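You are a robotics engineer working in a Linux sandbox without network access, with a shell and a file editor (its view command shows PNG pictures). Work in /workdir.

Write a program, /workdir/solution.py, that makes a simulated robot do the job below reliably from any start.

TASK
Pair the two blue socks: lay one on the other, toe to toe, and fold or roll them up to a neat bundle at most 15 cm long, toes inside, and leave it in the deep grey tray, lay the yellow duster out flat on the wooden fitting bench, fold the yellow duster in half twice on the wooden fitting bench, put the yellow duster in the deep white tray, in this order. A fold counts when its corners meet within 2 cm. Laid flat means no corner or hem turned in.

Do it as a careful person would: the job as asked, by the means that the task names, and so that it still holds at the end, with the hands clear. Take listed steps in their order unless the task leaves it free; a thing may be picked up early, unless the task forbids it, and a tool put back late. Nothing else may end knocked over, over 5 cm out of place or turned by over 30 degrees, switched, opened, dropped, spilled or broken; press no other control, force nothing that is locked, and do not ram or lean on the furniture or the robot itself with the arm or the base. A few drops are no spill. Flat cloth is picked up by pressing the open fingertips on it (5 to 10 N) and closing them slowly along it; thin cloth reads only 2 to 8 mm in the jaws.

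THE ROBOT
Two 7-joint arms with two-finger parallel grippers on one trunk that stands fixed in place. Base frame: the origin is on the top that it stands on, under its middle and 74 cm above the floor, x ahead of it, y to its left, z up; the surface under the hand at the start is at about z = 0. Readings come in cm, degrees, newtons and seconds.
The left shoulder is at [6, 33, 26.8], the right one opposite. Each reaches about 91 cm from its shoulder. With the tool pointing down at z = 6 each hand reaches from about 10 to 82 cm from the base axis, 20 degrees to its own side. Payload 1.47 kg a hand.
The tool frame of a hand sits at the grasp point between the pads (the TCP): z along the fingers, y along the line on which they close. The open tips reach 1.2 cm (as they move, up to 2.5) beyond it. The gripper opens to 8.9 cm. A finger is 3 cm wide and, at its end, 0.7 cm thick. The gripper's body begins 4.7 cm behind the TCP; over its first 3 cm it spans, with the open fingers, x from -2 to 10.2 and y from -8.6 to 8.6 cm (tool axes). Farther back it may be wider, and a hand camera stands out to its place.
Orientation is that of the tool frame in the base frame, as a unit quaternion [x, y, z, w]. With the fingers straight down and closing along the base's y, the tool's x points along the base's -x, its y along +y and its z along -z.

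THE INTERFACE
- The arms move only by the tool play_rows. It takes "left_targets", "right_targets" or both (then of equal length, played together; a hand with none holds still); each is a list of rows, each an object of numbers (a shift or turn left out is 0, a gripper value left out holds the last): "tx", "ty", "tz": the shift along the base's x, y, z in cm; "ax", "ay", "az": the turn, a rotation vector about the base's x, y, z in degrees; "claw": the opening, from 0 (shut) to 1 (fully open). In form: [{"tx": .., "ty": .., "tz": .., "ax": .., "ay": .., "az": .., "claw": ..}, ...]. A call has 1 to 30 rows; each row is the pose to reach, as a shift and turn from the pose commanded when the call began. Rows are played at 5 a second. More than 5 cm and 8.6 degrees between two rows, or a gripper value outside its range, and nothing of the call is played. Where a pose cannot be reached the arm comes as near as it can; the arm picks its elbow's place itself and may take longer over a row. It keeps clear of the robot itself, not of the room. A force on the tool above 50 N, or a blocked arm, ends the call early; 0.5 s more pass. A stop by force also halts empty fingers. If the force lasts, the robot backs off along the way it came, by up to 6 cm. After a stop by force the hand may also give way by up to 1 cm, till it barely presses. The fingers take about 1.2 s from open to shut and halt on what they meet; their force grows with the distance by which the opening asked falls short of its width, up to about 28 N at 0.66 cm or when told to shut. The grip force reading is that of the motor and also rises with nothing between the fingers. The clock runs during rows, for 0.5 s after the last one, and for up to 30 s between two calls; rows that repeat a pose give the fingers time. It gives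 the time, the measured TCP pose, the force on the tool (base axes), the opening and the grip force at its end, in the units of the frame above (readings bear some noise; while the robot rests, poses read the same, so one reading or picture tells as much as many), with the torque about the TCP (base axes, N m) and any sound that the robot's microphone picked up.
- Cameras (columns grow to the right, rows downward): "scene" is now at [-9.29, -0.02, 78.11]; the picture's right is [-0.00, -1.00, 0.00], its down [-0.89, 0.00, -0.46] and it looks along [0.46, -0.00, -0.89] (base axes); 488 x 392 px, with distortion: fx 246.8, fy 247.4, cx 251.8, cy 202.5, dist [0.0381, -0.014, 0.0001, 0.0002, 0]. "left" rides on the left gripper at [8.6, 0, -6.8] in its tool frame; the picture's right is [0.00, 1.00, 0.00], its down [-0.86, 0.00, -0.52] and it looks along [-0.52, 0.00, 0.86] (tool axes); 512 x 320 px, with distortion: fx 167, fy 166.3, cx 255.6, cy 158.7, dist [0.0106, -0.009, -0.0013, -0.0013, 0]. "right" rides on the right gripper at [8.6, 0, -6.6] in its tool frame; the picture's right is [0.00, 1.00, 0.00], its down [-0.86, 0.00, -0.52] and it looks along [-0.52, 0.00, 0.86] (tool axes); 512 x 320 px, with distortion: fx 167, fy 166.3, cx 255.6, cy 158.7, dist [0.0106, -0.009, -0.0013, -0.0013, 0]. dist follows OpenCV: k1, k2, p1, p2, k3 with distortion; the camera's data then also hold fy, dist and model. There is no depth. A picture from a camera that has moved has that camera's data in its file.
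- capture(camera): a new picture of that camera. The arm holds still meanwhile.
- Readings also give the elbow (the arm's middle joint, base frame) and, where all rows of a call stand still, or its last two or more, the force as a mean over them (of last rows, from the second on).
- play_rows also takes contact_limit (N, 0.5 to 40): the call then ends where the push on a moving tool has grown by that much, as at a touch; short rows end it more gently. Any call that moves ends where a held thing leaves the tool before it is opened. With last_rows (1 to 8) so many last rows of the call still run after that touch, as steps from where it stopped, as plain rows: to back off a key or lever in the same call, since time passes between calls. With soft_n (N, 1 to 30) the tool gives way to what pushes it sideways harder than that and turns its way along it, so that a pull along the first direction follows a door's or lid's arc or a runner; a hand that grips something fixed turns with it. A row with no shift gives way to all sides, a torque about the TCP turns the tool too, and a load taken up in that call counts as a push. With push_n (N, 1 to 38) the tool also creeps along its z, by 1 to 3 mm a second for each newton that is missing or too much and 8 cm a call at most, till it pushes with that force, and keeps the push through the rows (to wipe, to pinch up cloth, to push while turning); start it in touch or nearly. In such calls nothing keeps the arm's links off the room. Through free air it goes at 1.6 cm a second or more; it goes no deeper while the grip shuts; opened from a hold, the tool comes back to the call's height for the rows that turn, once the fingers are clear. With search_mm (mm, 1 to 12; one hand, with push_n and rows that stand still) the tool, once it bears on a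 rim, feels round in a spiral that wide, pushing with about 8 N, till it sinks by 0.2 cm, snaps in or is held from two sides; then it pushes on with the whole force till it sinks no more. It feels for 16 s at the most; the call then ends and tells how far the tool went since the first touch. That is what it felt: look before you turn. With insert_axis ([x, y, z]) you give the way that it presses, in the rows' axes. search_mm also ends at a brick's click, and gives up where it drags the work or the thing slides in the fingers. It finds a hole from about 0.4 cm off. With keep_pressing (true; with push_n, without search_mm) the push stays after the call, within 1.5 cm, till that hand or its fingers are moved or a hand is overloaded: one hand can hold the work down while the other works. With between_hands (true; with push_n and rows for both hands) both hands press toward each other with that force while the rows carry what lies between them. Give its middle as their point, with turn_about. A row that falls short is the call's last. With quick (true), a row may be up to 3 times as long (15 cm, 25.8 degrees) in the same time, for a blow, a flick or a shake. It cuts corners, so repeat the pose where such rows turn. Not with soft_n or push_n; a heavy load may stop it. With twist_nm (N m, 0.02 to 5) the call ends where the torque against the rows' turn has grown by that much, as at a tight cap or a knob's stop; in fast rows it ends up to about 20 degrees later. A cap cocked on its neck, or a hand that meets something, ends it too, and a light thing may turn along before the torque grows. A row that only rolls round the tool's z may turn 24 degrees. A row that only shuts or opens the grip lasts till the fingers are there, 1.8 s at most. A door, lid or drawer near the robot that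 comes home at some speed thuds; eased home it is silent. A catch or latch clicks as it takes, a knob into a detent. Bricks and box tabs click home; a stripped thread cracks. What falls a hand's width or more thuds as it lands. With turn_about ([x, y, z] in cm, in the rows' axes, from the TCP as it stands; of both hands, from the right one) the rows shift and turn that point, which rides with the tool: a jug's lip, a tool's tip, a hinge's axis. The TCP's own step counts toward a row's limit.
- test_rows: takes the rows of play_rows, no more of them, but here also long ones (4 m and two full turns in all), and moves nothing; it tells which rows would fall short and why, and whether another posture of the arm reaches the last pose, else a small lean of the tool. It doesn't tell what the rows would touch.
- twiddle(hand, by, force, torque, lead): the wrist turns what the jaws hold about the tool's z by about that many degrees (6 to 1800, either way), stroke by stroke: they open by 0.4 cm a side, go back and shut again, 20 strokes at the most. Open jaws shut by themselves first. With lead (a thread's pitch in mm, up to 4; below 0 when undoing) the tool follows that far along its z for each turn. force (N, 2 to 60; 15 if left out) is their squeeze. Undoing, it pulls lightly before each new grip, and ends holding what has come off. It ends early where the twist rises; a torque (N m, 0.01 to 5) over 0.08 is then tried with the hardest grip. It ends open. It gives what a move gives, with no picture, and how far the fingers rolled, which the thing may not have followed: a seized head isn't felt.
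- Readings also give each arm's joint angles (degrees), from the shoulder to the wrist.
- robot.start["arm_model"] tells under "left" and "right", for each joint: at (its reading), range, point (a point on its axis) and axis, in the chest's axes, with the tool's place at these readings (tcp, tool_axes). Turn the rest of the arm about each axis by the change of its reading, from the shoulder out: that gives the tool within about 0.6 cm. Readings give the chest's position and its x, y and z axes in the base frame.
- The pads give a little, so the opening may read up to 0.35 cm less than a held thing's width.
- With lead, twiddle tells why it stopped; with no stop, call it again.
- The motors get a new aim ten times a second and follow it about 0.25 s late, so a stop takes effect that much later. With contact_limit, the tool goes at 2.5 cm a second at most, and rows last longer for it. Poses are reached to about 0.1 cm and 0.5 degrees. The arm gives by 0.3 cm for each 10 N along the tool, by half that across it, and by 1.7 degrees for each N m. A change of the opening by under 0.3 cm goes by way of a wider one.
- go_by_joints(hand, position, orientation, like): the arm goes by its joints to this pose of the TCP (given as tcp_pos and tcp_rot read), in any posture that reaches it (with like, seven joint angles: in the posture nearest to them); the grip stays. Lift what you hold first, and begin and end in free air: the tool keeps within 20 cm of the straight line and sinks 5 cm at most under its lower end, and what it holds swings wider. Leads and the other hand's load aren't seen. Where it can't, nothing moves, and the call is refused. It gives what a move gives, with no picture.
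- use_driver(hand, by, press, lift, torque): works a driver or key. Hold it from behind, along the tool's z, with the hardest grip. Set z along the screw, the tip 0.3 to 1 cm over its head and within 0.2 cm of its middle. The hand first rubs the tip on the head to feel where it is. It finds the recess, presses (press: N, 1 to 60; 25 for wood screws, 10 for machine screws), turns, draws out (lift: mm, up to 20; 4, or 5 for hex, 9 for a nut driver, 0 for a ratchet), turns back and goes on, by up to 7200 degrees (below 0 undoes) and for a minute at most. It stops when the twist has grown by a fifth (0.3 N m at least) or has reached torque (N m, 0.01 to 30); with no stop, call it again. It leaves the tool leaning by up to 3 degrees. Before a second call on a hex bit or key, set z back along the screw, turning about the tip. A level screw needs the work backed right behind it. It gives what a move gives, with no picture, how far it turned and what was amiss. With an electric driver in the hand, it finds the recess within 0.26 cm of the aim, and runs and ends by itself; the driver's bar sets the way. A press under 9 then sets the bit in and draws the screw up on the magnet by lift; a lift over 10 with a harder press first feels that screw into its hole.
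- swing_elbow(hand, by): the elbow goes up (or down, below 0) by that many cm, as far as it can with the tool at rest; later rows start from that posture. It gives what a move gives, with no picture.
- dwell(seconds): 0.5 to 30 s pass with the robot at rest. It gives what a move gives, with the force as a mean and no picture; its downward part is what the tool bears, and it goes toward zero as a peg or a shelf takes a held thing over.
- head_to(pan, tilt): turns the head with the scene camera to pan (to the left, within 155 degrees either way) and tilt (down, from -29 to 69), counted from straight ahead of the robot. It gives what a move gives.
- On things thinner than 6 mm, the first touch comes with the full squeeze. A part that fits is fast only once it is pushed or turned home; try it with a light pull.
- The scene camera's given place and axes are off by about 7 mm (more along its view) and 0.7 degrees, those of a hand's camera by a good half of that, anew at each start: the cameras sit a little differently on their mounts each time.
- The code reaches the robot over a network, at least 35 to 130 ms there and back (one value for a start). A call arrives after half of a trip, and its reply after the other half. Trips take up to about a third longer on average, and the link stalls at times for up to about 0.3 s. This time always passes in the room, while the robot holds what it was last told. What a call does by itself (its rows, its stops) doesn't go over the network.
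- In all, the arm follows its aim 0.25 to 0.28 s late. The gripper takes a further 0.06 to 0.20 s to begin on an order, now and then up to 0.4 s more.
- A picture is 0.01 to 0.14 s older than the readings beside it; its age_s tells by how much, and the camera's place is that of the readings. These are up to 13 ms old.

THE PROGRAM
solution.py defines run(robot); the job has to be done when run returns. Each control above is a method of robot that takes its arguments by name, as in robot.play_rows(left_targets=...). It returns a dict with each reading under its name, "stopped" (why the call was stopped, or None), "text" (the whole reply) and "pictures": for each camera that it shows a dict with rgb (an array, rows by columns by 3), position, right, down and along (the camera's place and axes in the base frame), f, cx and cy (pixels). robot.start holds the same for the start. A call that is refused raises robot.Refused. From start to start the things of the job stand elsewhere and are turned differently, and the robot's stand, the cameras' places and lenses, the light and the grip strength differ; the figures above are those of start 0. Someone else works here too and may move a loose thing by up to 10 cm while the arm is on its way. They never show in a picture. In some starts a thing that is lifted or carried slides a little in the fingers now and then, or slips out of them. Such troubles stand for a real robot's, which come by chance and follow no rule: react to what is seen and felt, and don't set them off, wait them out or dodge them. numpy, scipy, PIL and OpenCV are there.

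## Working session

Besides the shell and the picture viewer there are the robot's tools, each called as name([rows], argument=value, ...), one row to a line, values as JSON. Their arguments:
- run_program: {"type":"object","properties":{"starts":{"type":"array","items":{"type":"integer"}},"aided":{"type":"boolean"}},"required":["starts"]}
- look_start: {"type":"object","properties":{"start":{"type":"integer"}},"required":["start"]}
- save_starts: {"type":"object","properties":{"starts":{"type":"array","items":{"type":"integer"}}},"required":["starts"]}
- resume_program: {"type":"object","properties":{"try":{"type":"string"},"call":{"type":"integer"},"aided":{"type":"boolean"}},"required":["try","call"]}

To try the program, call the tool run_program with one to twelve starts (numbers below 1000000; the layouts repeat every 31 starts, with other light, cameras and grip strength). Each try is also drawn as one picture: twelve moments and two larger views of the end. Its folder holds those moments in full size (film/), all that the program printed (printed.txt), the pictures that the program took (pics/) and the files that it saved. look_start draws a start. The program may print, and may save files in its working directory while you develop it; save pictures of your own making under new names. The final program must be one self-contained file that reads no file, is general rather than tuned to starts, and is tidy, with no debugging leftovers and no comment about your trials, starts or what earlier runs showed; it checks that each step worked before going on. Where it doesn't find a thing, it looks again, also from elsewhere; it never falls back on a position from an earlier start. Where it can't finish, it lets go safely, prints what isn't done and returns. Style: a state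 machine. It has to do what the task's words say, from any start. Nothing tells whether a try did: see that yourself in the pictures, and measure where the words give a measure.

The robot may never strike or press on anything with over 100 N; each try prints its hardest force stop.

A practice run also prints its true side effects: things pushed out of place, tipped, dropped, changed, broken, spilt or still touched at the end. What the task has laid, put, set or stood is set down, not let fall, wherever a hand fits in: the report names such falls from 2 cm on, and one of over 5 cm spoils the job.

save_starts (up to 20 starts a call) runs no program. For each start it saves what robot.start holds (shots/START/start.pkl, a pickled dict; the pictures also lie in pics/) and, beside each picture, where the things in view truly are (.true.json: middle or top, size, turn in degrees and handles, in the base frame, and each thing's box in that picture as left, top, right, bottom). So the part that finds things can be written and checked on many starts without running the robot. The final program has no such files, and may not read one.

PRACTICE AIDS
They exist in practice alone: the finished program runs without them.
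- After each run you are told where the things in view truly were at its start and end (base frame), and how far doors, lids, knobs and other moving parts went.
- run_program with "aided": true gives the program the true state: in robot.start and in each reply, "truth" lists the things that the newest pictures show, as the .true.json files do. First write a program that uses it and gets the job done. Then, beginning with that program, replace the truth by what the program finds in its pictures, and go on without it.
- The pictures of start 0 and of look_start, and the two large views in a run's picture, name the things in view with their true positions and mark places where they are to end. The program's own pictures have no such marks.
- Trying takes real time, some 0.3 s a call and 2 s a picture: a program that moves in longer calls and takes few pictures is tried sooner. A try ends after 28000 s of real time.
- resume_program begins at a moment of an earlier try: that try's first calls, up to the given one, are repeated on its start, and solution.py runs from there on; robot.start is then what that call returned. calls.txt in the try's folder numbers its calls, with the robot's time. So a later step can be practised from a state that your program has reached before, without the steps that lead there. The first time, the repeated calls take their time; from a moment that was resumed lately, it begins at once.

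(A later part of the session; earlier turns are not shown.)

```bash
cd /workdir; cat src/a_geometry.py
```

```text
"""Pairs the blue socks and puts them in the grey tray, then lays out the yellow duster, folds it
twice and puts it in the white tray.

Lengths are in cm and angles in degrees, in the robot's base frame; the bench top is at z = 0.
"""
from collections import Counter
from contextlib import suppress
from dataclasses import dataclass, field, replace
from itertools import chain, permutations, product, repeat

import cv2
import numpy as np
from scipy import ndimage
from scipy.optimize import least_squares
from scipy.spatial.transform import Rotation

HANDS = ("left", "right")
OTHER = {"left": "right", "right": "left"}
SHOULDER = {"left": np.array([6.0, 33.0, 26.8]), "right": np.array([6.0, -33.0, 26.8])}
OPEN = 8.89                 # widest opening of the jaws
CAMERA_IN_TOOL = np.array([8.6, 0.0, -6.7])
CAMERA_AXES = np.array([[0.0, 1.0, 0.0], [-0.855, 0.0, -0.518], [-0.518, 0.0, 0.855]])     # right, down, along
UPPER_ARM, FOREARM = 29.8, 35.1
ELBOW_SET = 10.2            # angle from the upper arm's axis forward to the elbow
FOREARM_SET = 12.75         # angle from the line between elbow and wrist down to the forearm's axis
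HAND_LENGTH = 27.2          # from the shut fingertips back to the wrist
WRIST_OFFSET = 7.6          # from the tool's axis across to the wrist joint
WRIST_SPAN = (14.0, 63.4)   # usable distances of the wrist joint from the shoulder
SHELF_HEIGHT, SHELF_DEPTH = 61.5, 24.0      # of the shelf on the wall behind the bench
ARM_BASE, SHOULDER_BULK, MAST = 8.5, 11.0, 4.0      # radii of an arm's base, of its shoulder and of the head's mast
ROLL_LIMIT = 160.0          # of the camera's heading, from straight away from the shoulder
SIGN = {"left": 1.0, "right": -1.0}
CLEAR = 11.0                # height at which the fingertips pass over everything on the bench
FINGER_END = 0.7            # thickness of a fingertip
TRAY_SIDE, TRAY_HEIGHT, TRAY_FLOOR = 20.0, 4.6, 0.4


class Setback(Exception):
    """A step went wrong in a way that a new look and another attempt may mend."""


class NoWay(Setback):
    """A move was refused; nothing has moved."""


def best(options):
    """The option with the highest score, which is its first entry."""
    option = max(options, key=lambda option: option[0], default=None)
    if option is None:
        raise Setback("there is no way to take the cloth")
    return option


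# --------------------------------------------------------------------------------------------
# Plane geometry and poses
# --------------------------------------------------------------------------------------------

def unit(angle):
    return np.stack([np.cos(np.radians(angle)), np.sin(np.radians(angle))], -1)


def heading(v):
    return np.degrees(np.arctan2(v[..., 1], v[..., 0]))


def wrap(angle, around=0.0, period=360.0):
    return (angle - around + period / 2) % period - period / 2 + around


def norm(v):
    return np.linalg.norm(v, axis=-1)


def direction(v):
    return v / np.maximum(norm(v), 1e-9)[..., None]


def left_of(v):
    return np.stack([-v[..., 1], v[..., 0]], -1)


def dot(a, b):
    return (a * b).sum(axis=-1)


def cross(a, b):
    return a[..., 0] * b[..., 1] - a[..., 1] * b[..., 0]


def turned(v, angle):
    c, s = unit(angle)
    return np.asarray(v) @ np.array([[c, s], [-s, c]])


def raised(xy, z):
    xy, z = np.broadcast_arrays(xy, np.asarray(z)[..., None])
    return np.concatenate([xy, z[..., :1]], -1)


def fit_line(points):
    """Middle and direction of the best line through points, pointing from the first to the last."""
    middle = points.mean(axis=0)
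    along = np.linalg.svd(points - middle, full_matrices=False)[2][0]
    return middle, along if along @ (points[-1] - points[0]) >= 0 else -along


def meet(a, b):
    """Where two lines, each given as (point, direction), cross."""
    slope = cross(a[1], b[1])
    return a[0] + a[1] * cross(b[0] - a[0], b[1]) / (slope if abs(slope) > 1e-6 else 1e-6)


def finger_length(opening):
    """How far the fingertips reach beyond the TCP: they swing forward as they close."""
    return 5.5 * np.sqrt(1 - (0.6448 - (OPEN - opening) / 11) ** 2) - 3.0


@dataclass
class Pose:
    """A hand's pose: where its fingertips are, the heading of its camera side (the jaws close
    across that), and the heading and angle by which the fingers lean from straight down."""
    xy: np.ndarray
    z: float
    turn: float
    lean: np.ndarray = field(default_factory=lambda: np.zeros(2))

    def rotation(self):
        tilt = Rotation.from_rotvec([self.lean[1], -self.lean[0], 0.0], degrees=True)
        return tilt * Rotation.from_euler("yz", [180.0, self.turn - 180.0], degrees=True)

    def axes(self):
        """The directions of the camera side, of the jaws' closing and of the fingers. The fields may be arrays."""
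        way, (cos, sin) = direction(self.lean), np.moveaxis(unit(norm(self.lean)), -1, 0)
        level = [raised(v + way * (dot(v, way) * (cos - 1))[..., None], dot(v, way) * sin) for v in (unit(self.turn), unit(self.turn + 90))]
        return *level, raised(way * sin[..., None], -cos)

    def gripper(self, opening):
        """Points on the outside of the fingers and on the lower edges of the gripper's body."""
        back = np.arange(0.0, 7.1, 0.7)
        out = np.minimum(opening / 2 + FINGER_END + 0.53 * back, 8.6)
        points = [(x, side * y, -b) for x in (-1.5, 1.5) for side in (-1, 1) for y, b in zip(out, back)]
        points += [(x, y, -4.7 - finger_length(opening)) for x in np.linspace(-2.0, 10.2, 6) for y in (-3.5, 0.0, 3.5)]
        return raised(self.xy, self.z)[..., None, :] + np.array(points) @ np.stack(np.broadcast_arrays(*self.axes()), -2)

    def tcp(self, opening):
        return np.r_[self.xy, self.z] - self.rotation().apply([0.0, 0.0, finger_length(opening)])

    def toward(self, other, share):
        return Pose(self.xy + (other.xy - self.xy) * share, self.z + (other.z - self.z) * share,
                    self.turn + (other.turn - self.turn) * share, self.lean + (other.lean - self.lean) * share)

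    def at(self, index):
        """One pose out of a pose whose fields are arrays."""
        shape = np.broadcast_shapes(self.xy.shape[:-1], np.shape(self.z), np.shape(self.turn))
        xy, lean = (np.broadcast_to(v, shape + (2,))[index] for v in (self.xy, self.lean))
        return Pose(xy, *(float(np.broadcast_to(v, shape)[index]) for v in (self.z, self.turn)), lean)

    def shifted(self, by=(0.0, 0.0), up=0.0):
        return replace(self, xy=self.xy + by, z=self.z + up)

    @staticmethod
    def stacked(poses):
        return Pose(*(np.array([getattr(pose, name) for pose in poses]) for name in ("xy", "z", "turn", "lean")))

    @staticmethod
    def of_joints(hand, joints):
        """The poses of an arm with its elbow straight up, for rows of joint angles."""
        bearing, upper, fore = -SIGN[hand] * joints[:, 0], joints[:, 1], joints[:, 1] + joints[:, 3]
        fingers = fore + joints[:, 5]
        rise, reach = (UPPER_ARM * unit(upper + ELBOW_SET) + FOREARM * unit(fore - FOREARM_SET)
                       + WRIST_OFFSET * unit(fingers - 90) + HAND_LENGTH * unit(fingers)).T
        return Pose(SHOULDER[hand][:2] + unit(bearing) * reach[:, None], SHOULDER[hand][2] + rise,
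                    bearing + SIGN[hand] * joints[:, 6], unit(bearing) * (180 - fingers)[:, None])

    @staticmethod
    def of_tool(tcp, rotation, opening):
        fingers = rotation.apply([0.0, 0.0, 1.0])
        lean = direction(fingers[:2]) * np.degrees(np.arccos(np.clip(-fingers[2], -1, 1)))
        upright = Rotation.from_rotvec([-lean[1], lean[0], 0.0], degrees=True) * rotation
        tip = tcp + fingers * finger_length(opening)
        return Pose(tip[:2], float(tip[2]), heading(upright.apply([1.0, 0.0, 0.0])), lean)


@dataclass
class Box:
    """A rectangle on the bench."""
    centre: np.ndarray
    angle: float
    size: np.ndarray

    def local(self, xy):
        return turned(xy - self.centre, -self.angle)

    def distance(self, xy):
        """How far points are outside it; below zero inside."""
        beyond = np.abs(self.local(xy)) - self.size / 2
        return norm(np.maximum(beyond, 0.0)) + np.minimum(beyond.max(axis=-1), 0.0)

    def corners(self):
        return self.centre + turned(np.array([[1, 1], [-1, 1], [-1, -1], [1, -1]]) * self.size / 2, self.angle)

    @staticmethod
    def around(points):
        """The least rectangle round points, with its long side first."""
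        centre, size, angle = cv2.minAreaRect(np.asarray(points, np.float32))
        return Box(np.array(centre), angle + 90 * (size[0] < size[1]), np.array(sorted(size, reverse=True)))


class Balls:
    """Balls that cover something. Their centres may have leading axes, for many places at once."""

    def __init__(self, centres, radii):
        self.centres, self.radii = np.asarray(centres, float), np.asarray(radii, float)

    def gap(self, other):
        apart = norm(self.centres[..., :, None, :] - other.centres[..., None, :, :])
        return (apart - self.radii[:, None] - other.radii).min(axis=(-1, -2))


class Arm(Balls):
    """An arm at a pose, with its elbow straight up. The pose's fields may be arrays."""
    RADII = np.array([8.8, 6.5, 6.5, 5.0, 6.0, 5.5, 10.5, 7.5, 4.5, 5.0, 5.0])
    RIDGE_RADII = np.array([4.5, 4.25, 4.0, 4.0, 4.5, 5.3])
    HAND = slice(-3, None)

    def __init__(self, hand, pose):
        def slope_of(v):
            return np.degrees(np.arctan2(dot(v, outward), v[..., 2]))

        def sloping(angle):
            return raised(outward[..., :2] * unit(angle)[..., 1:], unit(angle)[..., 0])

        shoulder, tip = SHOULDER[hand], raised(pose.xy, pose.z)
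        camera, across, fingers = pose.axes()
        flange, body = tip - HAND_LENGTH * fingers, tip - 9.5 * fingers
        outward = raised(direction((flange - shoulder)[..., :2]), 0.0)
        wrist = flange - WRIST_OFFSET * direction(outward - fingers * dot(outward, fingers)[..., None])
        span = norm(wrist - shoulder)
        bend = np.arccos(np.clip((UPPER_ARM ** 2 + span ** 2 - FOREARM ** 2) / (2 * UPPER_ARM * span), -1, 1))
        upper = slope_of(wrist - shoulder) - np.degrees(bend) - ELBOW_SET
        elbow = shoulder + UPPER_ARM * sloping(upper + ELBOW_SET)
        fore = slope_of(wrist - elbow) + FOREARM_SET
        parts = [shoulder + 15.5 * sloping(upper), *(elbow + raised(side * left_of(outward), 0.0) for side in (-7.0, 1.5)),
                 *(wrist - length * sloping(fore) for length in (28.0, 21.0, 11.0)), wrist, flange,
                 body + 8.6 * camera, body + 3.0 * across, body - 3.0 * across]
        super().__init__(np.stack(np.broadcast_arrays(*parts), -2), self.RADII)
        hub, tube = elbow - raised(9.0 * left_of(outward), 0.0), wrist - 24.3 * sloping(fore)
        ridge = [hub + (tube - hub) * share for share in (0.4, 0.7, 1.0)] + [wrist - length * sloping(fore) for length in (16.0, 8.0, 0.0)]
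        self.ridge = Balls(np.stack(ridge, -2), self.RIDGE_RADII)       # a closer fit of its highest parts
        self.roll = pose.turn - heading(outward)
        self.joints = (-SIGN[hand] * heading(outward), upper, 0.0, fore - upper, 0.0, slope_of(fingers) % 360 - fore, SIGN[hand] * self.roll)
        self.limits = np.minimum(np.minimum(span - WRIST_SPAN[0], WRIST_SPAN[1] - span), (ROLL_LIMIT - np.abs(self.roll)) / 3)


class Room:
    """The bench, the walls that may stand along it, the trays on it and where an idle hand waits."""

    def __init__(self, bench):
        self.bench = bench
        self.trays = {}
        normals = unit(bench.angle + np.arange(4) * 90.0)
        offsets = normals @ bench.centre + np.tile(bench.size / 2, 2)
        back = 1 if offsets[1] > offsets[3] else 3
        right_end = 0 if normals[0, 1] < normals[2, 1] else 2
        self.wall_normals = normals[[back, right_end]]
        self.wall_offsets = np.maximum(offsets[[back, right_end]], self.wall_normals @ SHOULDER["right"][:2] + Arm.RADII[0] + 0.7)
        self.home = {hand: self.aside(hand) for hand in HANDS}

    def aside(self, hand, box=None, other=None):
        """Where an idle hand waits: far to its own side, and clear of a box at which the other arm looks."""
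        bearing, reach = (v.ravel() for v in np.meshgrid(SIGN[hand] * np.arange(-45.0, 61.0, 5.0), np.arange(29.0, 62.0, 2.0)))
        poses = Pose(SHOULDER[hand][:2] + reach[:, None] * unit(bearing), CLEAR, bearing)
        score = SIGN[hand] * poses.xy[:, 1] - reach + 30 * np.minimum(self.margin(hand, poses), 1.0)
        if box:
            score += 8 * np.minimum(box.distance(poses.xy), 10.0) + 30 * np.minimum(Arm(hand, poses).gap(other), 3.0)
        return poses.at(score.argmax())

    def off_obstacles(self, xy):
        """How far points of the bench top are from the trays and the robot's own feet."""
        feet = [norm(xy - foot[:2]) - 7.5 for foot in (*SHOULDER.values(), np.zeros(2))]
        return np.min(feet + [tray.distance(xy) for tray in self.trays.values()], axis=0)

    def free(self, xy):
        """How far points are inside the clear part of the bench top."""
        return np.minimum(-self.bench.distance(xy), self.off_obstacles(xy))

    def off_walls(self, arm):
        """How far an arm is from the walls and the shelf. The narrow room under the shelf counts threefold."""
        gaps = self.wall_offsets - arm.centres[..., :2] @ self.wall_normals.T - arm.radii[:, None]
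        before = self.wall_offsets[0] - SHELF_DEPTH - arm.ridge.centres[..., :2] @ self.wall_normals[0]
        under = SHELF_HEIGHT - arm.ridge.centres[..., 2]
        off_shelf = np.hypot(np.maximum(before, 0.0), np.maximum(under, 0.0)) + np.minimum(np.maximum(before, under), 0.0) - arm.ridge.radii
        return np.minimum(gaps.min(axis=(-1, -2)), 3 * (off_shelf.min(axis=-1) - 0.2))

    def off_rims(self, pose, opening):
        """How far the gripper is from the walls of the trays, be it inside or outside them."""
        points = pose.gripper(opening)
        over = np.maximum(points[..., 2] - TRAY_HEIGHT, 0.0)
        return np.min([np.hypot(tray.distance(points[..., :2]), over).min(axis=-1) for tray in self.trays.values()], axis=0) - 0.5

    def off_idle(self, hand, pose):
        """How far an arm is from the other one at its home."""
        return Arm(hand, pose).gap(Arm(OTHER[hand], self.home[OTHER[hand]]))

    def margin(self, hand, pose, alone=False):
        """The room, in cm, that an arm has left at poses to its own limits, the robot and the walls,
        and when it works alone also to the other arm at home."""
        arm = Arm(hand, pose)
        xy = arm.centres[..., :2]
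        off_bases = [(norm(xy - base[:2]) - ARM_BASE - arm.radii)[..., Arm.HAND].min(axis=-1) for base in SHOULDER.values()]
        off_shoulder = arm.gap(Balls([SHOULDER[OTHER[hand]]], [SHOULDER_BULK]))
        margin = np.min([arm.limits, self.off_walls(arm), (norm(xy) - MAST - arm.radii).min(axis=-1), off_shoulder, *off_bases], axis=0)
        return np.minimum(margin, self.off_idle(hand, pose)) if alone else margin

    def leaning(self, hand, pose, alone=False):
        """The least extra lean, away from the shoulder or toward it, that brings poses within
        reach, and the margin that they have with it."""
        outward = direction(pose.xy - SHOULDER[hand][:2])
        best_lean, best = pose.lean + 0 * outward, self.margin(hand, pose)
        for extra in np.outer(np.arange(5.0, 46.0, 5.0), (1, -1)).ravel():
            if np.all(best >= 0):
                break
            lean = pose.lean + outward * extra
            margin = self.margin(hand, replace(pose, lean=lean))
            better = (best < 0) & (margin > best + 0.2) & (norm(lean) <= 55)
            best_lean, best = np.where(better[..., None], lean, best_lean), np.where(better, margin, best)
        return best_lean, np.minimum(best, self.off_idle(hand, replace(pose, lean=best_lean))) if alone else best

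    def within_reach(self, hand, pose):
        return replace(pose, lean=self.leaning(hand, pose)[0])

    def eased(self, hand, rows):
        """Rows of poses with a smoothly changing extra lean where they would be out of reach."""
        poses = Pose.stacked(rows)
        if self.margin(hand, poses).min() >= 0:
            return rows
        extras = np.arange(-60.0, 61.0, 5.0)
        leans = poses.lean[:, None] + extras[:, None] * direction(poses.xy - SHOULDER[hand][:2])[:, None]
        margins = self.margin(hand, Pose(poses.xy[:, None], poses.z[:, None], poses.turn[:, None], leans))
        costs = 10 * np.maximum(0.3 - margins, 0.0) + np.abs(extras) / 100 + np.maximum(norm(leans) - 55.0, 0.0)
        change = np.abs(extras[:, None] - extras)
        change = np.where(change <= 10, change ** 2 / 500, np.inf)
        total, origins = np.where(extras == 0, 0.0, np.inf), []
        for cost in costs:
            origins.append((total + change).argmin(axis=1))
            total = (total + change).min(axis=1) + cost
        picks = [(total + np.abs(extras) / 10).argmin()]
        for origin in origins[:0:-1]:
            picks.append(origin[picks[-1]])
        return [replace(row, lean=lean[pick]) for row, lean, pick in zip(rows, leans, picks[::-1])]

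    def rows(self, starts, paths, step):
        """The rows that take the hands along paths, leaning where they have to."""
        rows = in_rows(starts, {hand: [self.within_reach(hand, pose) for pose in path] for hand, path in paths.items()}, step)
        return in_rows(starts, {hand: self.eased(hand, rows[hand]) for hand in rows}, 4.8, 8.3)

    def ease_of(self, starts, paths):
        """How well one hand or both can follow paths: zero at best, and far below where they cannot."""
        rows = {hand: Pose.stacked(rows) for hand, rows in self.rows(starts, paths, 4.0).items()}
        scores = [4 * min(self.margin(hand, poses, alone=len(rows) == 1).min(), 0.0) - norm(poses.lean).max() / 30 for hand, poses in rows.items()]
        if len(rows) == 2:
            scores.append(Arm("left", rows["left"]).gap(Arm("right", rows["right"])).min() - 2.0)
        return min(scores)


def in_rows(starts, paths, step, most_swing=7.8):
    """Paths cut into rows of step cm at most, so that both hands pass their poses together."""
    rows = {hand: [] for hand in paths}
    for goals in zip(*paths.values()):
        goals, count = dict(zip(paths, goals)), 1
        for hand, goal in goals.items():
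            swing = np.hypot(goal.turn - starts[hand].turn, norm(goal.lean - starts[hand].lean))
            way = norm(goal.tcp(0.0) - starts[hand].tcp(0.0))
            count = max(count, int(np.ceil(way / step)), int(np.ceil(swing / most_swing)))
        for hand, goal in goals.items():
            rows[hand] += [starts[hand].toward(goal, k / count) for k in range(1, count + 1)]
        starts = goals
    return rows


def unwound(hand, pose):
    """The same pose with its turn counted so that the wrist is not rolled past its stop."""
    return replace(pose, turn=pose.turn + wrap(Arm(hand, pose).roll) - Arm(hand, pose).roll)


def by_finger(xy, z, side, turn, tilt, opening):
    """The pose that has the finger on one side at a place, and higher than the other by a tilt."""
    cos, sin = unit(tilt)
    return Pose(xy - side * cos * opening / 2, z - sin * opening / 2, turn, side * tilt)
```

```bash
cd /workdir; cat src/c_arms.py
```

```text
# --------------------------------------------------------------------------------------------
# Arms
# --------------------------------------------------------------------------------------------

PRESS = 0.45                # how far a pinch presses beyond the first touch
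EMPTY = 0.15                # shut jaws that read less hold nothing
SWEEP = 11                  # poses at which a move by the joints is checked


class Arms:
    """Moves, pinches and looks with either hand or both. Paths are given as {hand: [Pose, ...]}."""

    def __init__(self, robot):
        self.robot = robot
        self.room = None
        self.reading = robot.start
        self.aim = {hand: self.measured(hand) for hand in HANDS}
        self.turn = {hand: self.turn_by_joints(hand) for hand in HANDS}
        self.opening = {hand: OPEN for hand in HANDS}
        self.mount_errors = {hand: [] for hand in HANDS}

    def measured(self, hand):
        return np.array(self.reading[hand + "_tcp_pos"], float), Rotation.from_quat(self.reading[hand + "_tcp_rot"])

    def joints(self, hand):
        return np.array(self.reading[hand + "_joint angles"], float)

    def turn_by_joints(self, hand):
        """Roughly the hand's turn, counted the way that its wrist is wound."""
        outward = heading(self.measured(hand)[0][:2] - SHOULDER[hand][:2])
        return outward + self.joints(hand)[6] * SIGN[hand]

    def force(self, hand):
        return np.array(self.reading.get(hand + "_mean force", self.reading[hand + "_ft_force"]), float)

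    def width(self, hand):
        return float(self.reading[hand + "_gripper_width"])

    def holds(self, hand):
        return self.opening[hand] == 0.0

    def pose(self, hand):
        pose = Pose.of_tool(*self.aim[hand], self.opening[hand])
        return replace(pose, turn=wrap(pose.turn, self.turn[hand]))

    def poses(self):
        return {hand: self.pose(hand) for hand in HANDS}

    def move(self, control, goals, **arguments):
        """Calls one of the robot's controls and returns why it stopped short of the goals, if it did."""
        try:
            self.reading = control(**arguments)
        except self.robot.Refused as refusal:
            raise NoWay(f"a move was refused: {refusal}")
        stopped = self.reading["stopped"]
        for hand in set(HANDS) - set(goals):
            if norm(self.measured(hand)[0] - self.aim[hand][0]) > 0.8:
                self.aim[hand] = self.measured(hand)
        for hand, goal in goals.items():
            position, rotation = self.measured(hand)
            miss = norm(position - goal.tcp(self.opening[hand]))
            if stopped or miss > 0.8 or np.degrees((rotation * goal.rotation().inv()).magnitude()) > 3:
                self.aim[hand], self.turn[hand] = (position, rotation), self.turn_by_joints(hand)
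            else:
                self.aim[hand], self.turn[hand] = (goal.tcp(self.opening[hand]), goal.rotation()), goal.turn
            if miss > 2.0 and not stopped:
                stopped = f"the {hand} hand fell short"
        return stopped

    def play(self, rows, openings=None, **options):
        """Plays rows of poses, as many for each hand, with the jaws' opening for each row if it is to
        change. Returns why they were stopped, if they were."""
        def row(hand, pose, opening):
            position, rotation = self.aim[hand]
            values = (*(pose.tcp(opening) - position), *(pose.rotation() * rotation.inv()).as_rotvec(degrees=True), opening / OPEN)
            return dict(zip(("tx", "ty", "tz", "ax", "ay", "az", "claw"), map(float, values)))

        rows = {hand: list(zip(poses, repeat(self.opening[hand]) if openings is None else openings)) for hand, poses in rows.items()}
        for first in range(0, len(next(iter(rows.values()))), 30):
            part = {hand: steps[first:first + 30] for hand, steps in rows.items()}
            targets = {hand + "_targets": [row(hand, *step) for step in steps] for hand, steps in part.items()}
            self.opening.update({hand: steps[-1][1] for hand, steps in part.items()})
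            stopped = self.move(self.robot.play_rows, {hand: steps[-1][0] for hand, steps in part.items()}, **targets, **options)
            if stopped:
                return stopped
        return None

    def glide(self, paths, step=4.4):
        """Moves through the poses, step cm a row at most. Both hands pass their poses together."""
        rows = self.room.rows(self.poses(), paths, step)
        for hand in rows:
            self.check_clear(hand, Pose.stacked(rows[hand]), alone=len(paths) == 1)
        stopped = self.play(rows)
        if stopped:
            raise Setback(stopped)

    def feel(self, goals, step, force):
        """Moves toward the goals until a hand meets that much resistance; tells whether one did."""
        stopped = self.play(in_rows(self.poses(), {hand: [goal] for hand, goal in goals.items()}, step), contact_limit=force)
        if stopped and "as much as was asked" not in stopped:
            raise Setback(stopped)
        return bool(stopped)

    def swing(self, hand, goal):
        """Goes to a pose by the joints, which also sets the elbow straight up."""
        self.check_clear(hand, self.swept(hand, self.pose(hand), goal), alone=True)
        stopped = self.move(self.robot.go_by_joints, {hand: goal}, hand=hand, position=goal.tcp(self.opening[hand]).tolist(),
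                            orientation=goal.rotation().as_quat().tolist(), like=[float(q) for q in Arm(hand, goal).joints])
        if stopped:
            raise Setback(stopped)

    @staticmethod
    def swept(hand, start, goal):
        """The poses that a move by the joints passes."""
        return Pose.of_joints(hand, np.linspace(Arm(hand, start).joints, Arm(hand, goal).joints, SWEEP))

    def check_clear(self, hand, poses, alone):
        now, then, other = Arm(hand, self.pose(hand)), Arm(hand, poses), Arm(OTHER[hand], self.pose(OTHER[hand]))
        if self.room.off_walls(then).min() < min(self.room.off_walls(now), 0.0) - 0.6:
            raise NoWay(f"the {hand} arm would touch a wall")
        if alone and then.gap(other).min() < min(now.gap(other), 0.0) - 1.5:
            raise NoWay(f"the {hand} arm would touch the other")

    def route(self, hand, goal, other_pose):
        """The way to a goal, direct or by one pose between, that keeps most clear, and how cramped it is."""
        start, base, other = self.pose(hand), SHOULDER[hand][:2], Arm(OTHER[hand], other_pose)
        start = replace(start, z=max(start.z, CLEAR))

        def cramped(a, b):
            poses = self.swept(hand, a, b)
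            bow = np.hypot(norm(poses.xy - np.linspace(*poses.xy[[0, -1]], SWEEP)), poses.z - np.linspace(*poses.z[[0, -1]], SWEEP))
            gaps = Arm(hand, poses).gap(other)[1:]
            lacks = (0.5 - self.room.margin(hand, poses)[1:-1], 2.5 - gaps, (8.0 - gaps) / 30, (bow - 16.0) / 2, CLEAR - 2.0 - poses.z)
            return sum(np.maximum(lack, 0.0).sum() for lack in lacks) + norm(a.xy - b.xy) / 100

        ways = [(cramped(start, goal), [goal])]
        for share in (0.0, 0.5, 1.0) if ways[0][0] > 1.0 else ():
            bearing = (1 - share) * heading(start.xy - base) + share * heading(goal.xy - base)
            roll = (Arm(hand, start).roll + Arm(hand, goal).roll) / 2
            for reach in (29.0, 37.0, 45.0, 53.0, 61.0):
                between = Pose(base + unit(bearing) * reach, CLEAR, bearing + roll)
                stop = 1.0 + max(0.5 - self.room.margin(hand, between), 0.0)
                ways.append((stop + cramped(start, between) + cramped(between, goal), [between, goal]))
        return min(ways, key=lambda way: way[0])

    def travel(self, goals, openings=()):
        """Takes hands through free air to their goals, one after the other, and a hand without one home."""
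        goals = {hand: self.room.within_reach(hand, replace(goal, z=max(goal.z, CLEAR))) for hand, goal in goals.items()}
        jaws = {**self.opening, **dict(openings)}
        goals = {**self.room.home, **goals}
        now = self.poses()
        rising = {hand: [replace(now[hand], z=max(now[hand].z, CLEAR))] for hand in HANDS
                  if now[hand].z < CLEAR - 1.0 or jaws[hand] != self.opening[hand]}
        if rising:
            self.opening.update(jaws)
            self.glide(rising)
        orders = sorted(OTHER.items(), key=lambda order: self.route(order[0], goals[order[0]], now[order[1]])[0]
                        + self.route(order[1], goals[order[1]], goals[order[0]])[0])
        for order in orders:
            try:
                for hand in order:
                    if len(in_rows(self.poses(), {hand: [goals[hand]]}, 0.5)[hand]) > 1 or abs(self.joints(hand)[2]) > 15:
                        for pose in self.route(hand, goals[hand], self.pose(OTHER[hand]))[1]:
                            self.swing(hand, pose)
                return
            except NoWay:
                continue
        for hand in orders[0]:
            self.glide({hand: self.route(hand, goals[hand], self.pose(OTHER[hand]))[1]})

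    def straighten(self, hand):
        """Brings an arm out of whatever posture it has: low into the nearest roomy place, then elbow up."""
        now = self.pose(hand)
        xy = Grid(now.xy, 36.0, 3.0).points.reshape(-1, 2)
        bearing = heading(xy - SHOULDER[hand][:2])
        places = Pose(xy, CLEAR + 3.0, bearing + np.clip(now.turn - bearing, 10 - ROLL_LIMIT, ROLL_LIMIT - 10))
        room = np.minimum(self.room.margin(hand, places), Arm(hand, places).gap(Arm(OTHER[hand], self.pose(OTHER[hand]))))
        place = places.at(np.argmax(np.minimum(room, 2.0) - norm(xy - now.xy) / 20))
        self.glide({hand: [place]})
        if Arm(hand, place).centres[2, 2] > self.reading[hand + "_elbow"][2] + 1.0:
            self.move(self.robot.swing_elbow, {}, hand=hand, by=20.0)
        self.swing(hand, place)

    def run_jaws(self, poses, openings):
        stopped = self.play(poses, openings)
        if stopped:
            raise Setback(stopped)

    def set_jaws(self, poses, opening, rest=1):
        """Slowly opens or closes the jaws with the fingertips kept at their height, then rests for some rows."""
        now = min(max(self.width(hand) for hand in poses), OPEN)
        openings = [*np.linspace(now, opening, 2 + int(abs(opening - now) / 0.9)), *[opening] * rest]
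        self.run_jaws({hand: [pose] * len(openings) for hand, pose in poses.items()}, openings)

    def touch(self, grips, top):
        """Lowers the fingertips onto cloth that is no higher than top; returns how high each hand met it."""
        self.glide({hand: [replace(grip, z=top + 0.3)] for hand, grip in grips.items()}, 3.0)
        heights = {}
        for hand, grip in grips.items():
            self.feel({hand: replace(grip, z=-0.3)}, 0.4, 3.5)
            heights[hand] = Pose.of_tool(*self.measured(hand), self.opening[hand]).z
        return heights

    def pinch(self, grips, top):
        """Presses the open fingertips on cloth and closes them along it."""
        heights = self.touch(grips, top)
        self.set_jaws({hand: replace(grip, z=max(heights[hand] - PRESS, 0.03)) for hand, grip in grips.items()}, 0.0, rest=2)
        self.check_hold(grips)

    def scoop(self, hand, grip, inward, top, press, thickness):
        """Takes layers of cloth by their edge: one fingertip presses them down and stays, while the
        other sweeps the edge in along the bench."""
        opening = self.opening[hand]
        pin, height = grip.xy + inward * opening / 2, max(self.touch({hand: grip}, top)[hand] - press, 0.1)

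        def pose(width):
            tilt = min(np.degrees(np.arcsin(min(height / (width + FINGER_END), 1.0))), 22.0)
            return by_finger(pin, height, inward, grip.turn, tilt, width)

        widths = np.linspace(opening, thickness, 2 + int((opening - thickness) / 0.5))
        down = in_rows(self.poses(), {hand: [pose(opening)]}, 0.5)[hand]
        self.run_jaws({hand: down + [pose(width) for width in widths] + [pose(thickness)] * 4},
                      [opening] * len(down) + [*widths] + [0.0] * 4)
        self.check_hold([hand])

    def check_hold(self, hands):
        for hand in hands:
            if self.width(hand) < EMPTY:
                raise Setback(f"the {hand} hand holds nothing")

    def let_go(self, hands, opening):
        poses = {hand: self.pose(hand) for hand in hands}
        self.set_jaws(poses, opening)
        self.glide({hand: [pose.shifted(up=3), pose.shifted(up=8)] for hand, pose in poses.items()}, 2.7)

    def open_from(self, hand, still, opening):
        """Opens the jaws so that the finger on one side stays where it is."""
        pose, now = self.pose(hand), self.width(hand)
        across = pose.axes()[1] * np.sign(pose.axes()[1][:2] @ still)
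        widths = [*np.linspace(now, opening, 2 + int((opening - now) / 0.6)), opening]
        self.run_jaws({hand: [pose.shifted(across[:2] * (now - width) / 2, across[2] * (now - width) / 2) for width in widths]}, widths)

    def scene(self, pan, tilt=66.0):
        self.move(self.robot.head_to, {}, pan=pan, tilt=tilt)
        return self.picture("scene")

    def picture(self, camera):
        view = View(self.robot.capture(camera=camera)["pictures"][camera])
        if camera != "scene":
            self.correct(view, camera)
            view.block(Arm(OTHER[camera], self.pose(OTHER[camera])))
            for base in SHOULDER.values():
                view.block(Balls([[*base[:2], z] for z in (3, 9, 15, 21, 27)], [6.0, 6.0, 6.5, 8.5, 10.0]))
        if self.room:
            view.balance(self.room.bench)
        return view

    def correct(self, view, hand):
        tcp, rotation = self.measured(hand)
        if self.width(hand) > OPEN - 0.1:
            error = view.mount_error(tcp, rotation)
            if error is not None:
                self.mount_errors[hand].append(error)
        if self.mount_errors[hand]:
            view.position = view.position + rotation.apply(np.median(self.mount_errors[hand], axis=0))
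        view.block_fingers(tcp, rotation, self.width(hand))

    def lookout(self, hand, box):
        """A pose from which a hand's camera has a box on the bench in view, clear of its fingers, and its cost."""
        options, marks = [], np.c_[box.corners(), np.zeros(4)]
        now, outward = self.pose(hand), direction(box.centre - SHOULDER[hand][:2])
        for height, slant, roll in product((36.0, 44.0), (0, 8, -8, 16, -16, 24, -24, 32), np.arange(-135.0, 136.0, 22.5)):
            turn = heading(outward) + roll
            pose = Pose(np.zeros(2), 0.0, turn, unit(turn) * 13.0 + outward * slant)
            camera = np.r_[box.centre - outward * height * np.tan(np.radians(slant)), height]
            tip = camera - pose.tcp(OPEN) - pose.rotation().apply(CAMERA_IN_TOOL)
            pose = replace(pose, xy=tip[:2], z=tip[2])
            right, down, along = CAMERA_AXES @ pose.rotation().inv().apply(marks - camera).T
            cut = np.max([np.abs(right) - 1.4 * along, -down - 0.88 * along, down - 0.13 * along, np.zeros(4)])
            cost = (cut + height / 8 + abs(slant) / 4 + abs(turn - now.turn) / 90 + norm(pose.xy - now.xy) / 40
                    - 100 * min(self.room.margin(hand, pose, alone=True), 1.5))
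            options.append((cost, pose))
        cost, pose = min(options, key=lambda option: option[0])
        return cost + 2 * self.route(hand, pose, self.room.home[OTHER[hand]])[0], hand, pose

    def look(self, box):
        """A picture of a part of the bench from above; by the hand that is holding something, if one is."""
        holding = [hand for hand in HANDS if self.holds(hand)]
        _, hand, pose = min((self.lookout(hand, box) for hand in holding or HANDS), key=lambda option: option[0])
        self.travel({hand: pose, OTHER[hand]: self.room.aside(OTHER[hand], box, Arm(hand, pose))}, {} if holding else {hand: OPEN})
        return self.picture(hand)
```

```bash
cd /workdir; cat src/b_vision.py
```

```text
# --------------------------------------------------------------------------------------------
# Pictures
# --------------------------------------------------------------------------------------------

BENCH_SIZE = np.array([134.0, 78.0])
WOOD = np.array([1.21, 1.0, 0.733])     # the bench's red, green and blue in neutral light


class Grid:
    """A square raster on a level plane; rows run along x and columns along y."""

    def __init__(self, centre, half, cell):
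        self.cell = cell
        self.origin = np.asarray(centre, float) - half
        steps = np.arange(int(2 * half / cell) + 1) * cell
        self.points = np.stack(np.meshgrid(self.origin[0] + steps, self.origin[1] + steps, indexing="ij"), -1)

    def sample(self, values, xy, outside=0.0):
        index = np.moveaxis((np.asarray(xy, float) - self.origin) / self.cell, -1, 0)
        flat = ndimage.map_coordinates(values.astype(np.float32), index.reshape(2, -1), order=1, cval=outside)
        return flat.reshape(index.shape[1:])

    def blobs(self, mask, least_area):
        """The connected parts of a mask, largest first."""
        labels, count = ndimage.label(mask)
        areas = np.bincount(labels.ravel(), minlength=count + 1)[1:] * self.cell ** 2
        return [labels == i + 1 for i in np.argsort(-areas) if areas[i] >= least_area]

    def outline(self, mask, spacing):
        """Evenly spaced points anticlockwise round a blob."""
        contours = cv2.findContours(mask.astype(np.uint8), cv2.RETR_EXTERNAL, cv2.CHAIN_APPROX_NONE)[0]
        points = self.origin + max(contours, key=len)[:, 0, ::-1] * self.cell
        points = ndimage.gaussian_filter1d(points, 1.2, axis=0, mode="wrap")
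        if cross(points, np.roll(points, -1, axis=0)).sum() < 0:
            points = points[::-1]
        loop = np.vstack([points, points[:1]])
        run = np.r_[0.0, np.cumsum(norm(np.diff(loop, axis=0)))]
        marks = np.linspace(0, run[-1], max(int(run[-1] / spacing), 8), endpoint=False)
        return np.stack([np.interp(marks, run, loop[:, k]) for k in range(2)], -1)


class View:
    """One picture with the place of its camera."""

    def __init__(self, picture):
        self.rgb = np.asarray(picture["rgb"], np.float32)
        self.position = np.array(picture["position"], float)
        self.axes = np.array([picture["right"], picture["down"], picture["along"]], float)
        self.focal = np.array([picture["f"], picture.get("fy", picture["f"])], float)
        self.middle = np.array([picture["cx"], picture["cy"]], float)
        self.lens = np.array(picture.get("dist", np.zeros(5)), float)
        self.blocked = np.zeros(self.rgb.shape[:2], bool)

    def project(self, points):
        local = (np.asarray(points, float) - self.position) @ self.axes.T
        depth = np.maximum(local[..., 2], 1e-3)
        x, y = local[..., 0] / depth, local[..., 1] / depth
        k1, k2, p1, p2, k3 = self.lens
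        r2 = np.minimum(x * x + y * y, 4.5)
        gain = 1 + r2 * (k1 + r2 * (k2 + r2 * k3))
        bent = np.stack([x * gain + 2 * p1 * x * y + p2 * (r2 + 2 * x * x),
                         y * gain + p1 * (r2 + 2 * y * y) + 2 * p2 * x * y], -1)
        return np.where(local[..., 2:] > 0.5, np.clip(bent * self.focal + self.middle, -1e4, 1e4), -1e4)

    def from_above(self, grid, z):
        """The colours of a level plane as seen from above, and where that plane is in view."""
        points = np.dstack([grid.points, np.full(grid.points.shape[:2], z)])
        pixels = self.project(points).astype(np.float32)
        colours = cv2.remap(cv2.GaussianBlur(self.rgb, (0, 0), 0.6), pixels, None, cv2.INTER_LINEAR)
        seen = cv2.remap((~self.blocked).astype(np.float32), pixels, None, cv2.INTER_LINEAR) > 0.99
        return colours + 4.0, seen

    def balance(self, bench):
        """Takes the colour cast out of the picture, judged by the bench's wood."""
        grid = Grid(bench.centre, 80.0, 1.0)
        colours, seen = self.from_above(grid, 0.0)
        tint = colours / colours[..., 1:2] / WOOD
        wood = seen & (bench.distance(grid.points) < -2.0) & (np.abs(np.log(tint)) < [0.13, 1.0, 0.2]).all(axis=-1)
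        if wood.sum() > 100:
            self.rgb = ((self.rgb + 4.0) / np.median(tint[wood], axis=0) - 4.0).astype(np.float32)

    def block(self, balls):
        """Marks the parts of the picture that balls cover."""
        canvas = self.blocked.astype(np.uint8)
        for centre, radius in zip(balls.centres, balls.radii):
            ray = direction(centre - self.position)
            side = direction(np.cross(ray, self.axes[1]))
            pixels = self.project(centre + 1.05 * radius * unit(np.arange(0.0, 360.0, 30.0)) @ [side, np.cross(ray, side)])
            if pixels.min() > -1e4:
                cv2.fillConvexPoly(canvas, cv2.convexHull(pixels.round().astype(np.int32)), 1)
        self.blocked = canvas > 0

    def block_fingers(self, tcp, rotation, opening):
        """Marks the parts of a hand camera's picture that its own gripper covers."""
        canvas = np.zeros(self.blocked.shape, np.uint8)
        end = finger_length(opening)
        for side in (-1, 1):
            corners = [[x, side * (opening / 2 + y), z] for x in (-1.7, 1.7)
                       for y, z in ((-0.15, end + 0.15), (1.1, end + 0.15), (-0.3, -4.7), (4.4, -4.7), (2.0, end - 2.5))]
            pixels = self.project(tcp + rotation.apply(corners))
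            cv2.fillConvexPoly(canvas, cv2.convexHull(pixels.round().astype(np.int32)), 1)
        canvas[int(self.project(tcp + rotation.apply([2.0, 0.0, -4.4]))[1]):] = 1
        self.blocked = canvas > 0

    def mount_error(self, tcp, rotation):
        """How far a hand camera sits from its given place, in tool axes, judged by where its open
        fingertips appear. None if they do not stand out from what is behind them."""
        def expected(error):
            marks = []
            for side in (-1, 1):
                near = self.project(tcp + rotation.apply([1.43, side * (OPEN / 2 + 0.49), 1.2] - error))
                far = self.project(tcp + rotation.apply([-1.0, side * OPEN / 2, 1.2] - error))
                marks += [near[0], near[1], far[0]]
            return np.array(marks)

        found = []
        for side, (u, v, _) in zip((-1, 1), expected(np.zeros(3)).round().astype(int).reshape(2, 3)):
            window = cv2.GaussianBlur(self.rgb[v - 16:v + 44, u - 28:u + 28].max(axis=2), (0, 0), 0.6)
            window = cv2.resize(window, None, fx=4, fy=4, interpolation=cv2.INTER_CUBIC)
            dark, light = np.percentile(window, [12, 60])
            labels, _ = ndimage.label(window < (dark + light) / 2)
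            if light < 1.6 * dark or not labels[-1].any():
                return None
            rows, columns = np.nonzero(labels == np.bincount(labels[-1])[1:].argmax() + 1)
            innermost = columns.max() + 1 if side < 0 else columns.min()
            found += [(columns[rows < rows.min() + 10].mean() + 0.5) / 4 + u - 28.5,
                      rows.min() / 4 + v - 16.5, innermost / 4 + u - 28.5]
        fit = least_squares(lambda error: expected(error) - found, np.zeros(3))
        return fit.x if np.abs(fit.fun).max() < 1.5 and norm(fit.x) < 2.0 else None


def is_yellow(colours):
    red, green, blue = np.moveaxis(colours, -1, 0)
    fair = (green > 1.9 * blue) & (red < 1.55 * green) & (red > green) & (red > 35)
    return ndimage.binary_propagation(fair & (green > 2.25 * blue), mask=fair)


def is_blue(colours):
    red, green, blue = np.moveaxis(colours, -1, 0)
    sure = (blue > 1.42 * red) & (blue > 1.17 * green) & (blue > 30)
    sure = ndimage.binary_opening(sure, iterations=2)
    return ndimage.binary_dilation(sure, iterations=4, mask=blue > red)


@dataclass
class Corner:
    """A corner of an outline."""
    xy: np.ndarray
    inward: np.ndarray      # along its bisector
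    angle: float
    legs: tuple             # how far the outline runs straight before and after it
    blunt: float            # how far the outline stays from the point
    index: int

    def quality(self):
        """Near 1 for a sharp right angle with straight sides, as a cloth's own corner has."""
        sides = np.clip(np.array(self.legs) / 6.0, 0.0, 1.0) ** 0.7
        return float(np.exp(-((self.angle - 88) / 20) ** 2 - (max(self.blunt - 0.3, 0.0) / 0.45) ** 2) * sides.prod())


class Shape:
    """A patch of cloth as seen from above."""
    SPACING = 0.2           # of the outline's points
    SPAN = 9                # points to either side over which an angle is taken

    def __init__(self, grid, mask, seen):
        self.grid, self.mask, self.seen = grid, ndimage.binary_fill_holes(mask), seen
        self.points = grid.points[self.mask]
        self.area = len(self.points) * grid.cell ** 2
        self.centre = self.points.mean(axis=0)
        self.outline = grid.outline(self.mask, self.SPACING)
        self.unseen = grid.sample(ndimage.binary_erosion(seen, iterations=3), self.outline) < 0.5
        self.whole = not self.unseen.any()
        self.box = Box.around(self.outline)

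    def cut_at_notches(self):
        """The patches that it falls into when it is cut between its two sharpest notches."""
        angles = self.angles()
        notches = np.nonzero(angles == ndimage.maximum_filter1d(angles, 25, mode="wrap"))[0]
        ends = self.outline[notches[np.argsort(-angles[notches])[:2]]]
        ends = (ends + 0.5 * direction(ends - ends.mean(axis=0)) - self.grid.origin) / self.grid.cell
        mask = cv2.line(self.mask.astype(np.uint8), *map(tuple, ends[[0, -1], ::-1].round().astype(int).tolist()), 0, 2)
        return [Shape(self.grid, blob, self.seen) for blob in self.grid.blobs(mask > 0, 25.0)]

    def distance(self, xy):
        """How far points are outside it; below zero inside."""
        cells = ndimage.distance_transform_edt(~self.mask) - ndimage.distance_transform_edt(self.mask)
        return self.grid.sample(cells * self.grid.cell, xy, outside=50.0)

    def end(self, outward):
        """Where the outline crosses the line that leads outward from the middle."""
        along, across = turned(self.points - self.centre, -heading(outward)).T
        return self.centre + outward * along[np.abs(across) < 1.5].max()

    def extent(self, along):
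        """Its length along a direction and its width across that."""
        return np.ptp(turned(self.outline, -heading(along)), axis=0)

    def arc(self, index, start, end):
        """The outline from start to end cm after the point with this index."""
        first, last = round(start / self.SPACING), round(end / self.SPACING)
        step = 1 if last >= first else -1
        return self.outline[(index + np.arange(first, last + step, step)) % len(self.outline)]

    def straight_run(self, index, sign):
        length = 2.0
        while length < 40:
            points = self.arc(index, sign * 0.7, sign * (length + 0.5))
            middle, along = fit_line(points)
            if np.abs(cross(points - middle, along)).max() > 0.2 + 0.01 * length:
                break
            length += 0.5
        return length

    def angles(self):
        """The inner angle at each point of the outline."""
        before, after = (np.roll(self.outline, shift, axis=0) - self.outline for shift in (self.SPAN, -self.SPAN))
        return (heading(before) - heading(after)) % 360

    def corners(self, widest=140.0):
        angles, span = self.angles(), self.SPAN
        sharpest = angles == ndimage.minimum_filter1d(angles, 2 * span + 1, mode="wrap")
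        hidden = ndimage.maximum_filter1d(self.unseen.astype(int), 2 * span + 1, mode="wrap") > 0
        found = []
        for i in np.nonzero(sharpest & (angles < widest) & ~hidden)[0]:
            legs = [self.straight_run(i, sign) for sign in (-1, 1)]
            back, ahead = (fit_line(self.arc(i, sign * 0.7, sign * min(max(leg - 0.5, 2.0), 4.5)))
                           for sign, leg in zip((-1, 1), legs))
            point = meet(back, ahead)
            blunt = float(norm(self.arc(i, -1.5, 1.5) - point).min())
            found.append(Corner(point if blunt < 0.7 else self.outline[i], direction(back[1] + ahead[1]),
                                (heading(back[1]) - heading(ahead[1])) % 360, tuple(legs), blunt, int(i)))
        return found


def cloth_in(view, colour, around, z=0.3, half=34.0, least_area=25.0):
    """The patches of a colour within a square on the bench, largest first."""
    grid = Grid(around, half, 0.1)
    colours, seen = view.from_above(grid, z)
    return [Shape(grid, blob, seen) for blob in grid.blobs(colour(colours) & seen, least_area)]


def shift_since(shape, view, colour, near):
    """How far a shape's outline round a point is out in a newer picture; None if it is not there."""
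    grid = Grid(near, 9.0, 0.1)
    colours, seen = view.from_above(grid, 0.3)
    mask = ndimage.binary_opening(colour(colours) & seen, iterations=2)
    distance = ndimage.distance_transform_edt(~(mask & ndimage.binary_dilation(seen & ~mask))) * grid.cell
    points = shape.outline[norm(shape.outline - near) < norm(shape.outline - near).min() + 3.5]
    points = points[grid.sample(ndimage.binary_erosion(seen, iterations=6), points) > 0.5]
    if len(points) < 10 or not mask.any():
        return None
    shifts = Grid(np.zeros(2), 1.5, 0.1).points.reshape(-1, 2)
    misfit = np.minimum(grid.sample(distance, points + shifts[:, None], 1.0), 1.0).mean(axis=1)
    best = (misfit + 0.06 * norm(shifts)).argmin()
    return shifts[best] if misfit[best] < 0.5 else None


def square_corners(shape):
    """The corners, in order, of a patch that has four square corners and straight sides; else None."""
    corners = sorted(sorted(shape.corners(), key=Corner.quality)[-4:], key=lambda corner: corner.index)
    if not shape.whole or len(corners) < 4 or min(corner.quality() for corner in corners) < 0.45:
        return None
    points = np.array([corner.xy for corner in corners])
    sides = np.roll(points, -1, axis=0) - points
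    dents = cross(direction(sides)[:, None], shape.outline - points[:, None]).min(axis=0)
    return corners if np.abs(dents).max() < 1.3 else None


class Sock:
    """The middle line of a sock, or of two that lie on each other: from the toe by the bend to the cuff."""

    def __init__(self, shape, toward_cuff=None):
        self.shape, box = shape, shape.box
        along, across = box.local(shape.points).T
        marks = np.linspace(-1, 1, 15) * max(box.size[0] / 2 - 5.0, 1.0)
        slices = [across[np.abs(along - mark) < 0.5] for mark in marks]
        line = box.centre + turned(np.c_[marks, [piece.mean() for piece in slices]], box.angle)
        halves = fit_line(line[5::-1]), fit_line(line[-6:])
        self.bend = meet(*halves) if abs(cross(halves[0][1], halves[1][1])) > 0.4 else line[7]
        ends = []
        for _, outward in halves:
            out = (shape.points - self.bend) @ outward
            blunt = np.sum(out > out.max() - 2.5) if toward_cuff is None else outward @ toward_cuff
            ends.append((blunt, outward, self.bend + outward * out.max()))
        (_, self.foot, self.toe), (_, self.leg, self.cuff) = sorted(ends, key=lambda end: end[0])
        self.chord = direction(self.cuff - self.toe)
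        self.heel_side = np.sign(cross(self.chord, self.bend - self.toe))      # 1 on the chord's left
        self.length = norm(self.toe - self.bend) + norm(self.cuff - self.bend)
        self.width = max(np.ptp(piece) for piece in slices)

    def on_foot(self, back, aside):
        """The point that lies so far back from the toe, and so far from the middle line toward the sole."""
        return self.toe - self.foot * back - left_of(self.foot) * self.heel_side * aside


class Surfaces:
    """Where a level plane in a picture shows cloth, wood, or something grey or white."""

    def __init__(self, view, grid, z):
        colours, seen = view.from_above(grid, z)
        self.cloth = seen & (is_yellow(colours) | is_blue(colours))
        bare = seen & ~self.cloth & (colours.max(axis=-1) > 30)
        self.warmth = np.log(colours[..., 0] / colours[..., 2])
        self.brightness = colours[..., 1]
        self.wood = bare & (self.warmth > np.percentile(np.r_[self.warmth[bare], 0.5], 88) - 0.3)
        self.plain = bare & ~self.wood


def bench_in(views):
    """The rectangle of the wooden top that the robot stands on, from the head's pictures. It is
    fitted to the wood's edges together with the error in the camera's mounting."""
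    grid = Grid((20.0, 10.0), 115.0, 0.5)
    woods = [ndimage.binary_opening(Surfaces(view, grid, 0.0).wood, iterations=3) for view in views]
    parts = grid.blobs(ndimage.binary_dilation(np.any(woods, axis=0), iterations=4), 3000.0)
    if not parts:
        return None
    rough = Box.around(grid.points[parts[0] & np.any(woods, axis=0)])
    rays = []
    for view, wood in zip(views, woods):
        edge = grid.points[ndimage.binary_dilation(~wood) & wood & ndimage.binary_erosion(view.from_above(grid, 0.0)[1], iterations=3)]
        edge = edge[np.abs(rough.distance(edge)) < 9.0][::3]
        rays.append((np.c_[edge, np.zeros(len(edge))] - view.position) @ view.axes.T)

    def misfit(x, tolerance):
        bench, shift, twist = Box(x[:2], x[2], BENCH_SIZE), x[3:6], Rotation.from_rotvec(x[6:], degrees=True)
        parts = [x[3:] * tolerance * 0.4] * 8
        for view, local in zip(views, rays):
            origin, ray = view.position + shift @ view.axes, twist.apply(local) @ view.axes
            parts.append(bench.distance(origin[:2] - ray[:, :2] * origin[2] / ray[:, 2:]))
        return np.concatenate(parts)

    x = np.r_[rough.centre, rough.angle, np.zeros(6)]
    for tolerance in (4.0, 2.0, 1.0):
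        x = least_squares(misfit, x, loss="arctan", f_scale=tolerance, args=(tolerance,)).x
    return Box(x[:2], x[2], BENCH_SIZE)


def tray_gone(view, tray):
    """Whether a picture shows the bench's wood where a tray should be."""
    grid = Grid(tray.centre, 30.0, 0.4)
    wood = ndimage.binary_opening(Surfaces(view, grid, TRAY_HEIGHT).wood, iterations=2)
    return np.sum(wood & (tray.distance(grid.points) < -1.5)) * grid.cell ** 2 > 12.0


def trays_in(view, bench, around):
    """The trays that a hand's picture shows near a point, each as (how white it is, its rim)."""
    grid = Grid(around, 42.0, 0.4)
    rim, foot = Surfaces(view, grid, TRAY_HEIGHT), Surfaces(view, grid, 0.0)
    on_bench = bench.distance(grid.points) < 1.0
    plain = rim.plain & on_bench & ~foot.wood
    inside = (plain - 3.0 * rim.wood - 0.7 * foot.wood - 1.0 * ~on_bench).astype(np.float32)
    outside = (rim.wood | foot.wood).astype(np.float32)
    offsets, trays = Grid(np.zeros(2), 18.0, grid.cell).points, []
    for _ in range(2):
        fits = []
        for angle in np.arange(0.0, 90.0, 2.5):
            beyond = Box(np.zeros(2), angle, np.full(2, TRAY_SIDE)).distance(offsets)
            score = sum(cv2.filter2D(values, -1, part.astype(np.float32), borderType=cv2.BORDER_CONSTANT)
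                        for values, part in ((inside, beyond < 0), (outside, (beyond >= 0) & (beyond < 1.6))))
            fits.append((score.max(), Box(grid.points.reshape(-1, 2)[score.argmax()], angle, np.full(2, TRAY_SIDE))))
        tray = max(fits, key=lambda fit: fit[0])[1]
        within = tray.distance(grid.points) < -0.5
        if plain[within].mean() < max(0.5 * (~rim.cloth[within]).mean(), 0.15) or rim.wood[within].mean() > 0.05:
            break
        near, floor = rim.wood & (tray.distance(grid.points) < 12.0), plain & (tray.distance(grid.points) < -2.0)
        brighter = np.percentile(rim.brightness[floor], 70) / np.median(rim.brightness[near])
        warmer = np.median(rim.warmth[floor]) - np.median(rim.warmth[near])
        trays.append(((brighter - 1.28) / 0.2 + (warmer + 0.51) / 0.05, tray))
        inside[within] = -3.0
    return trays
```

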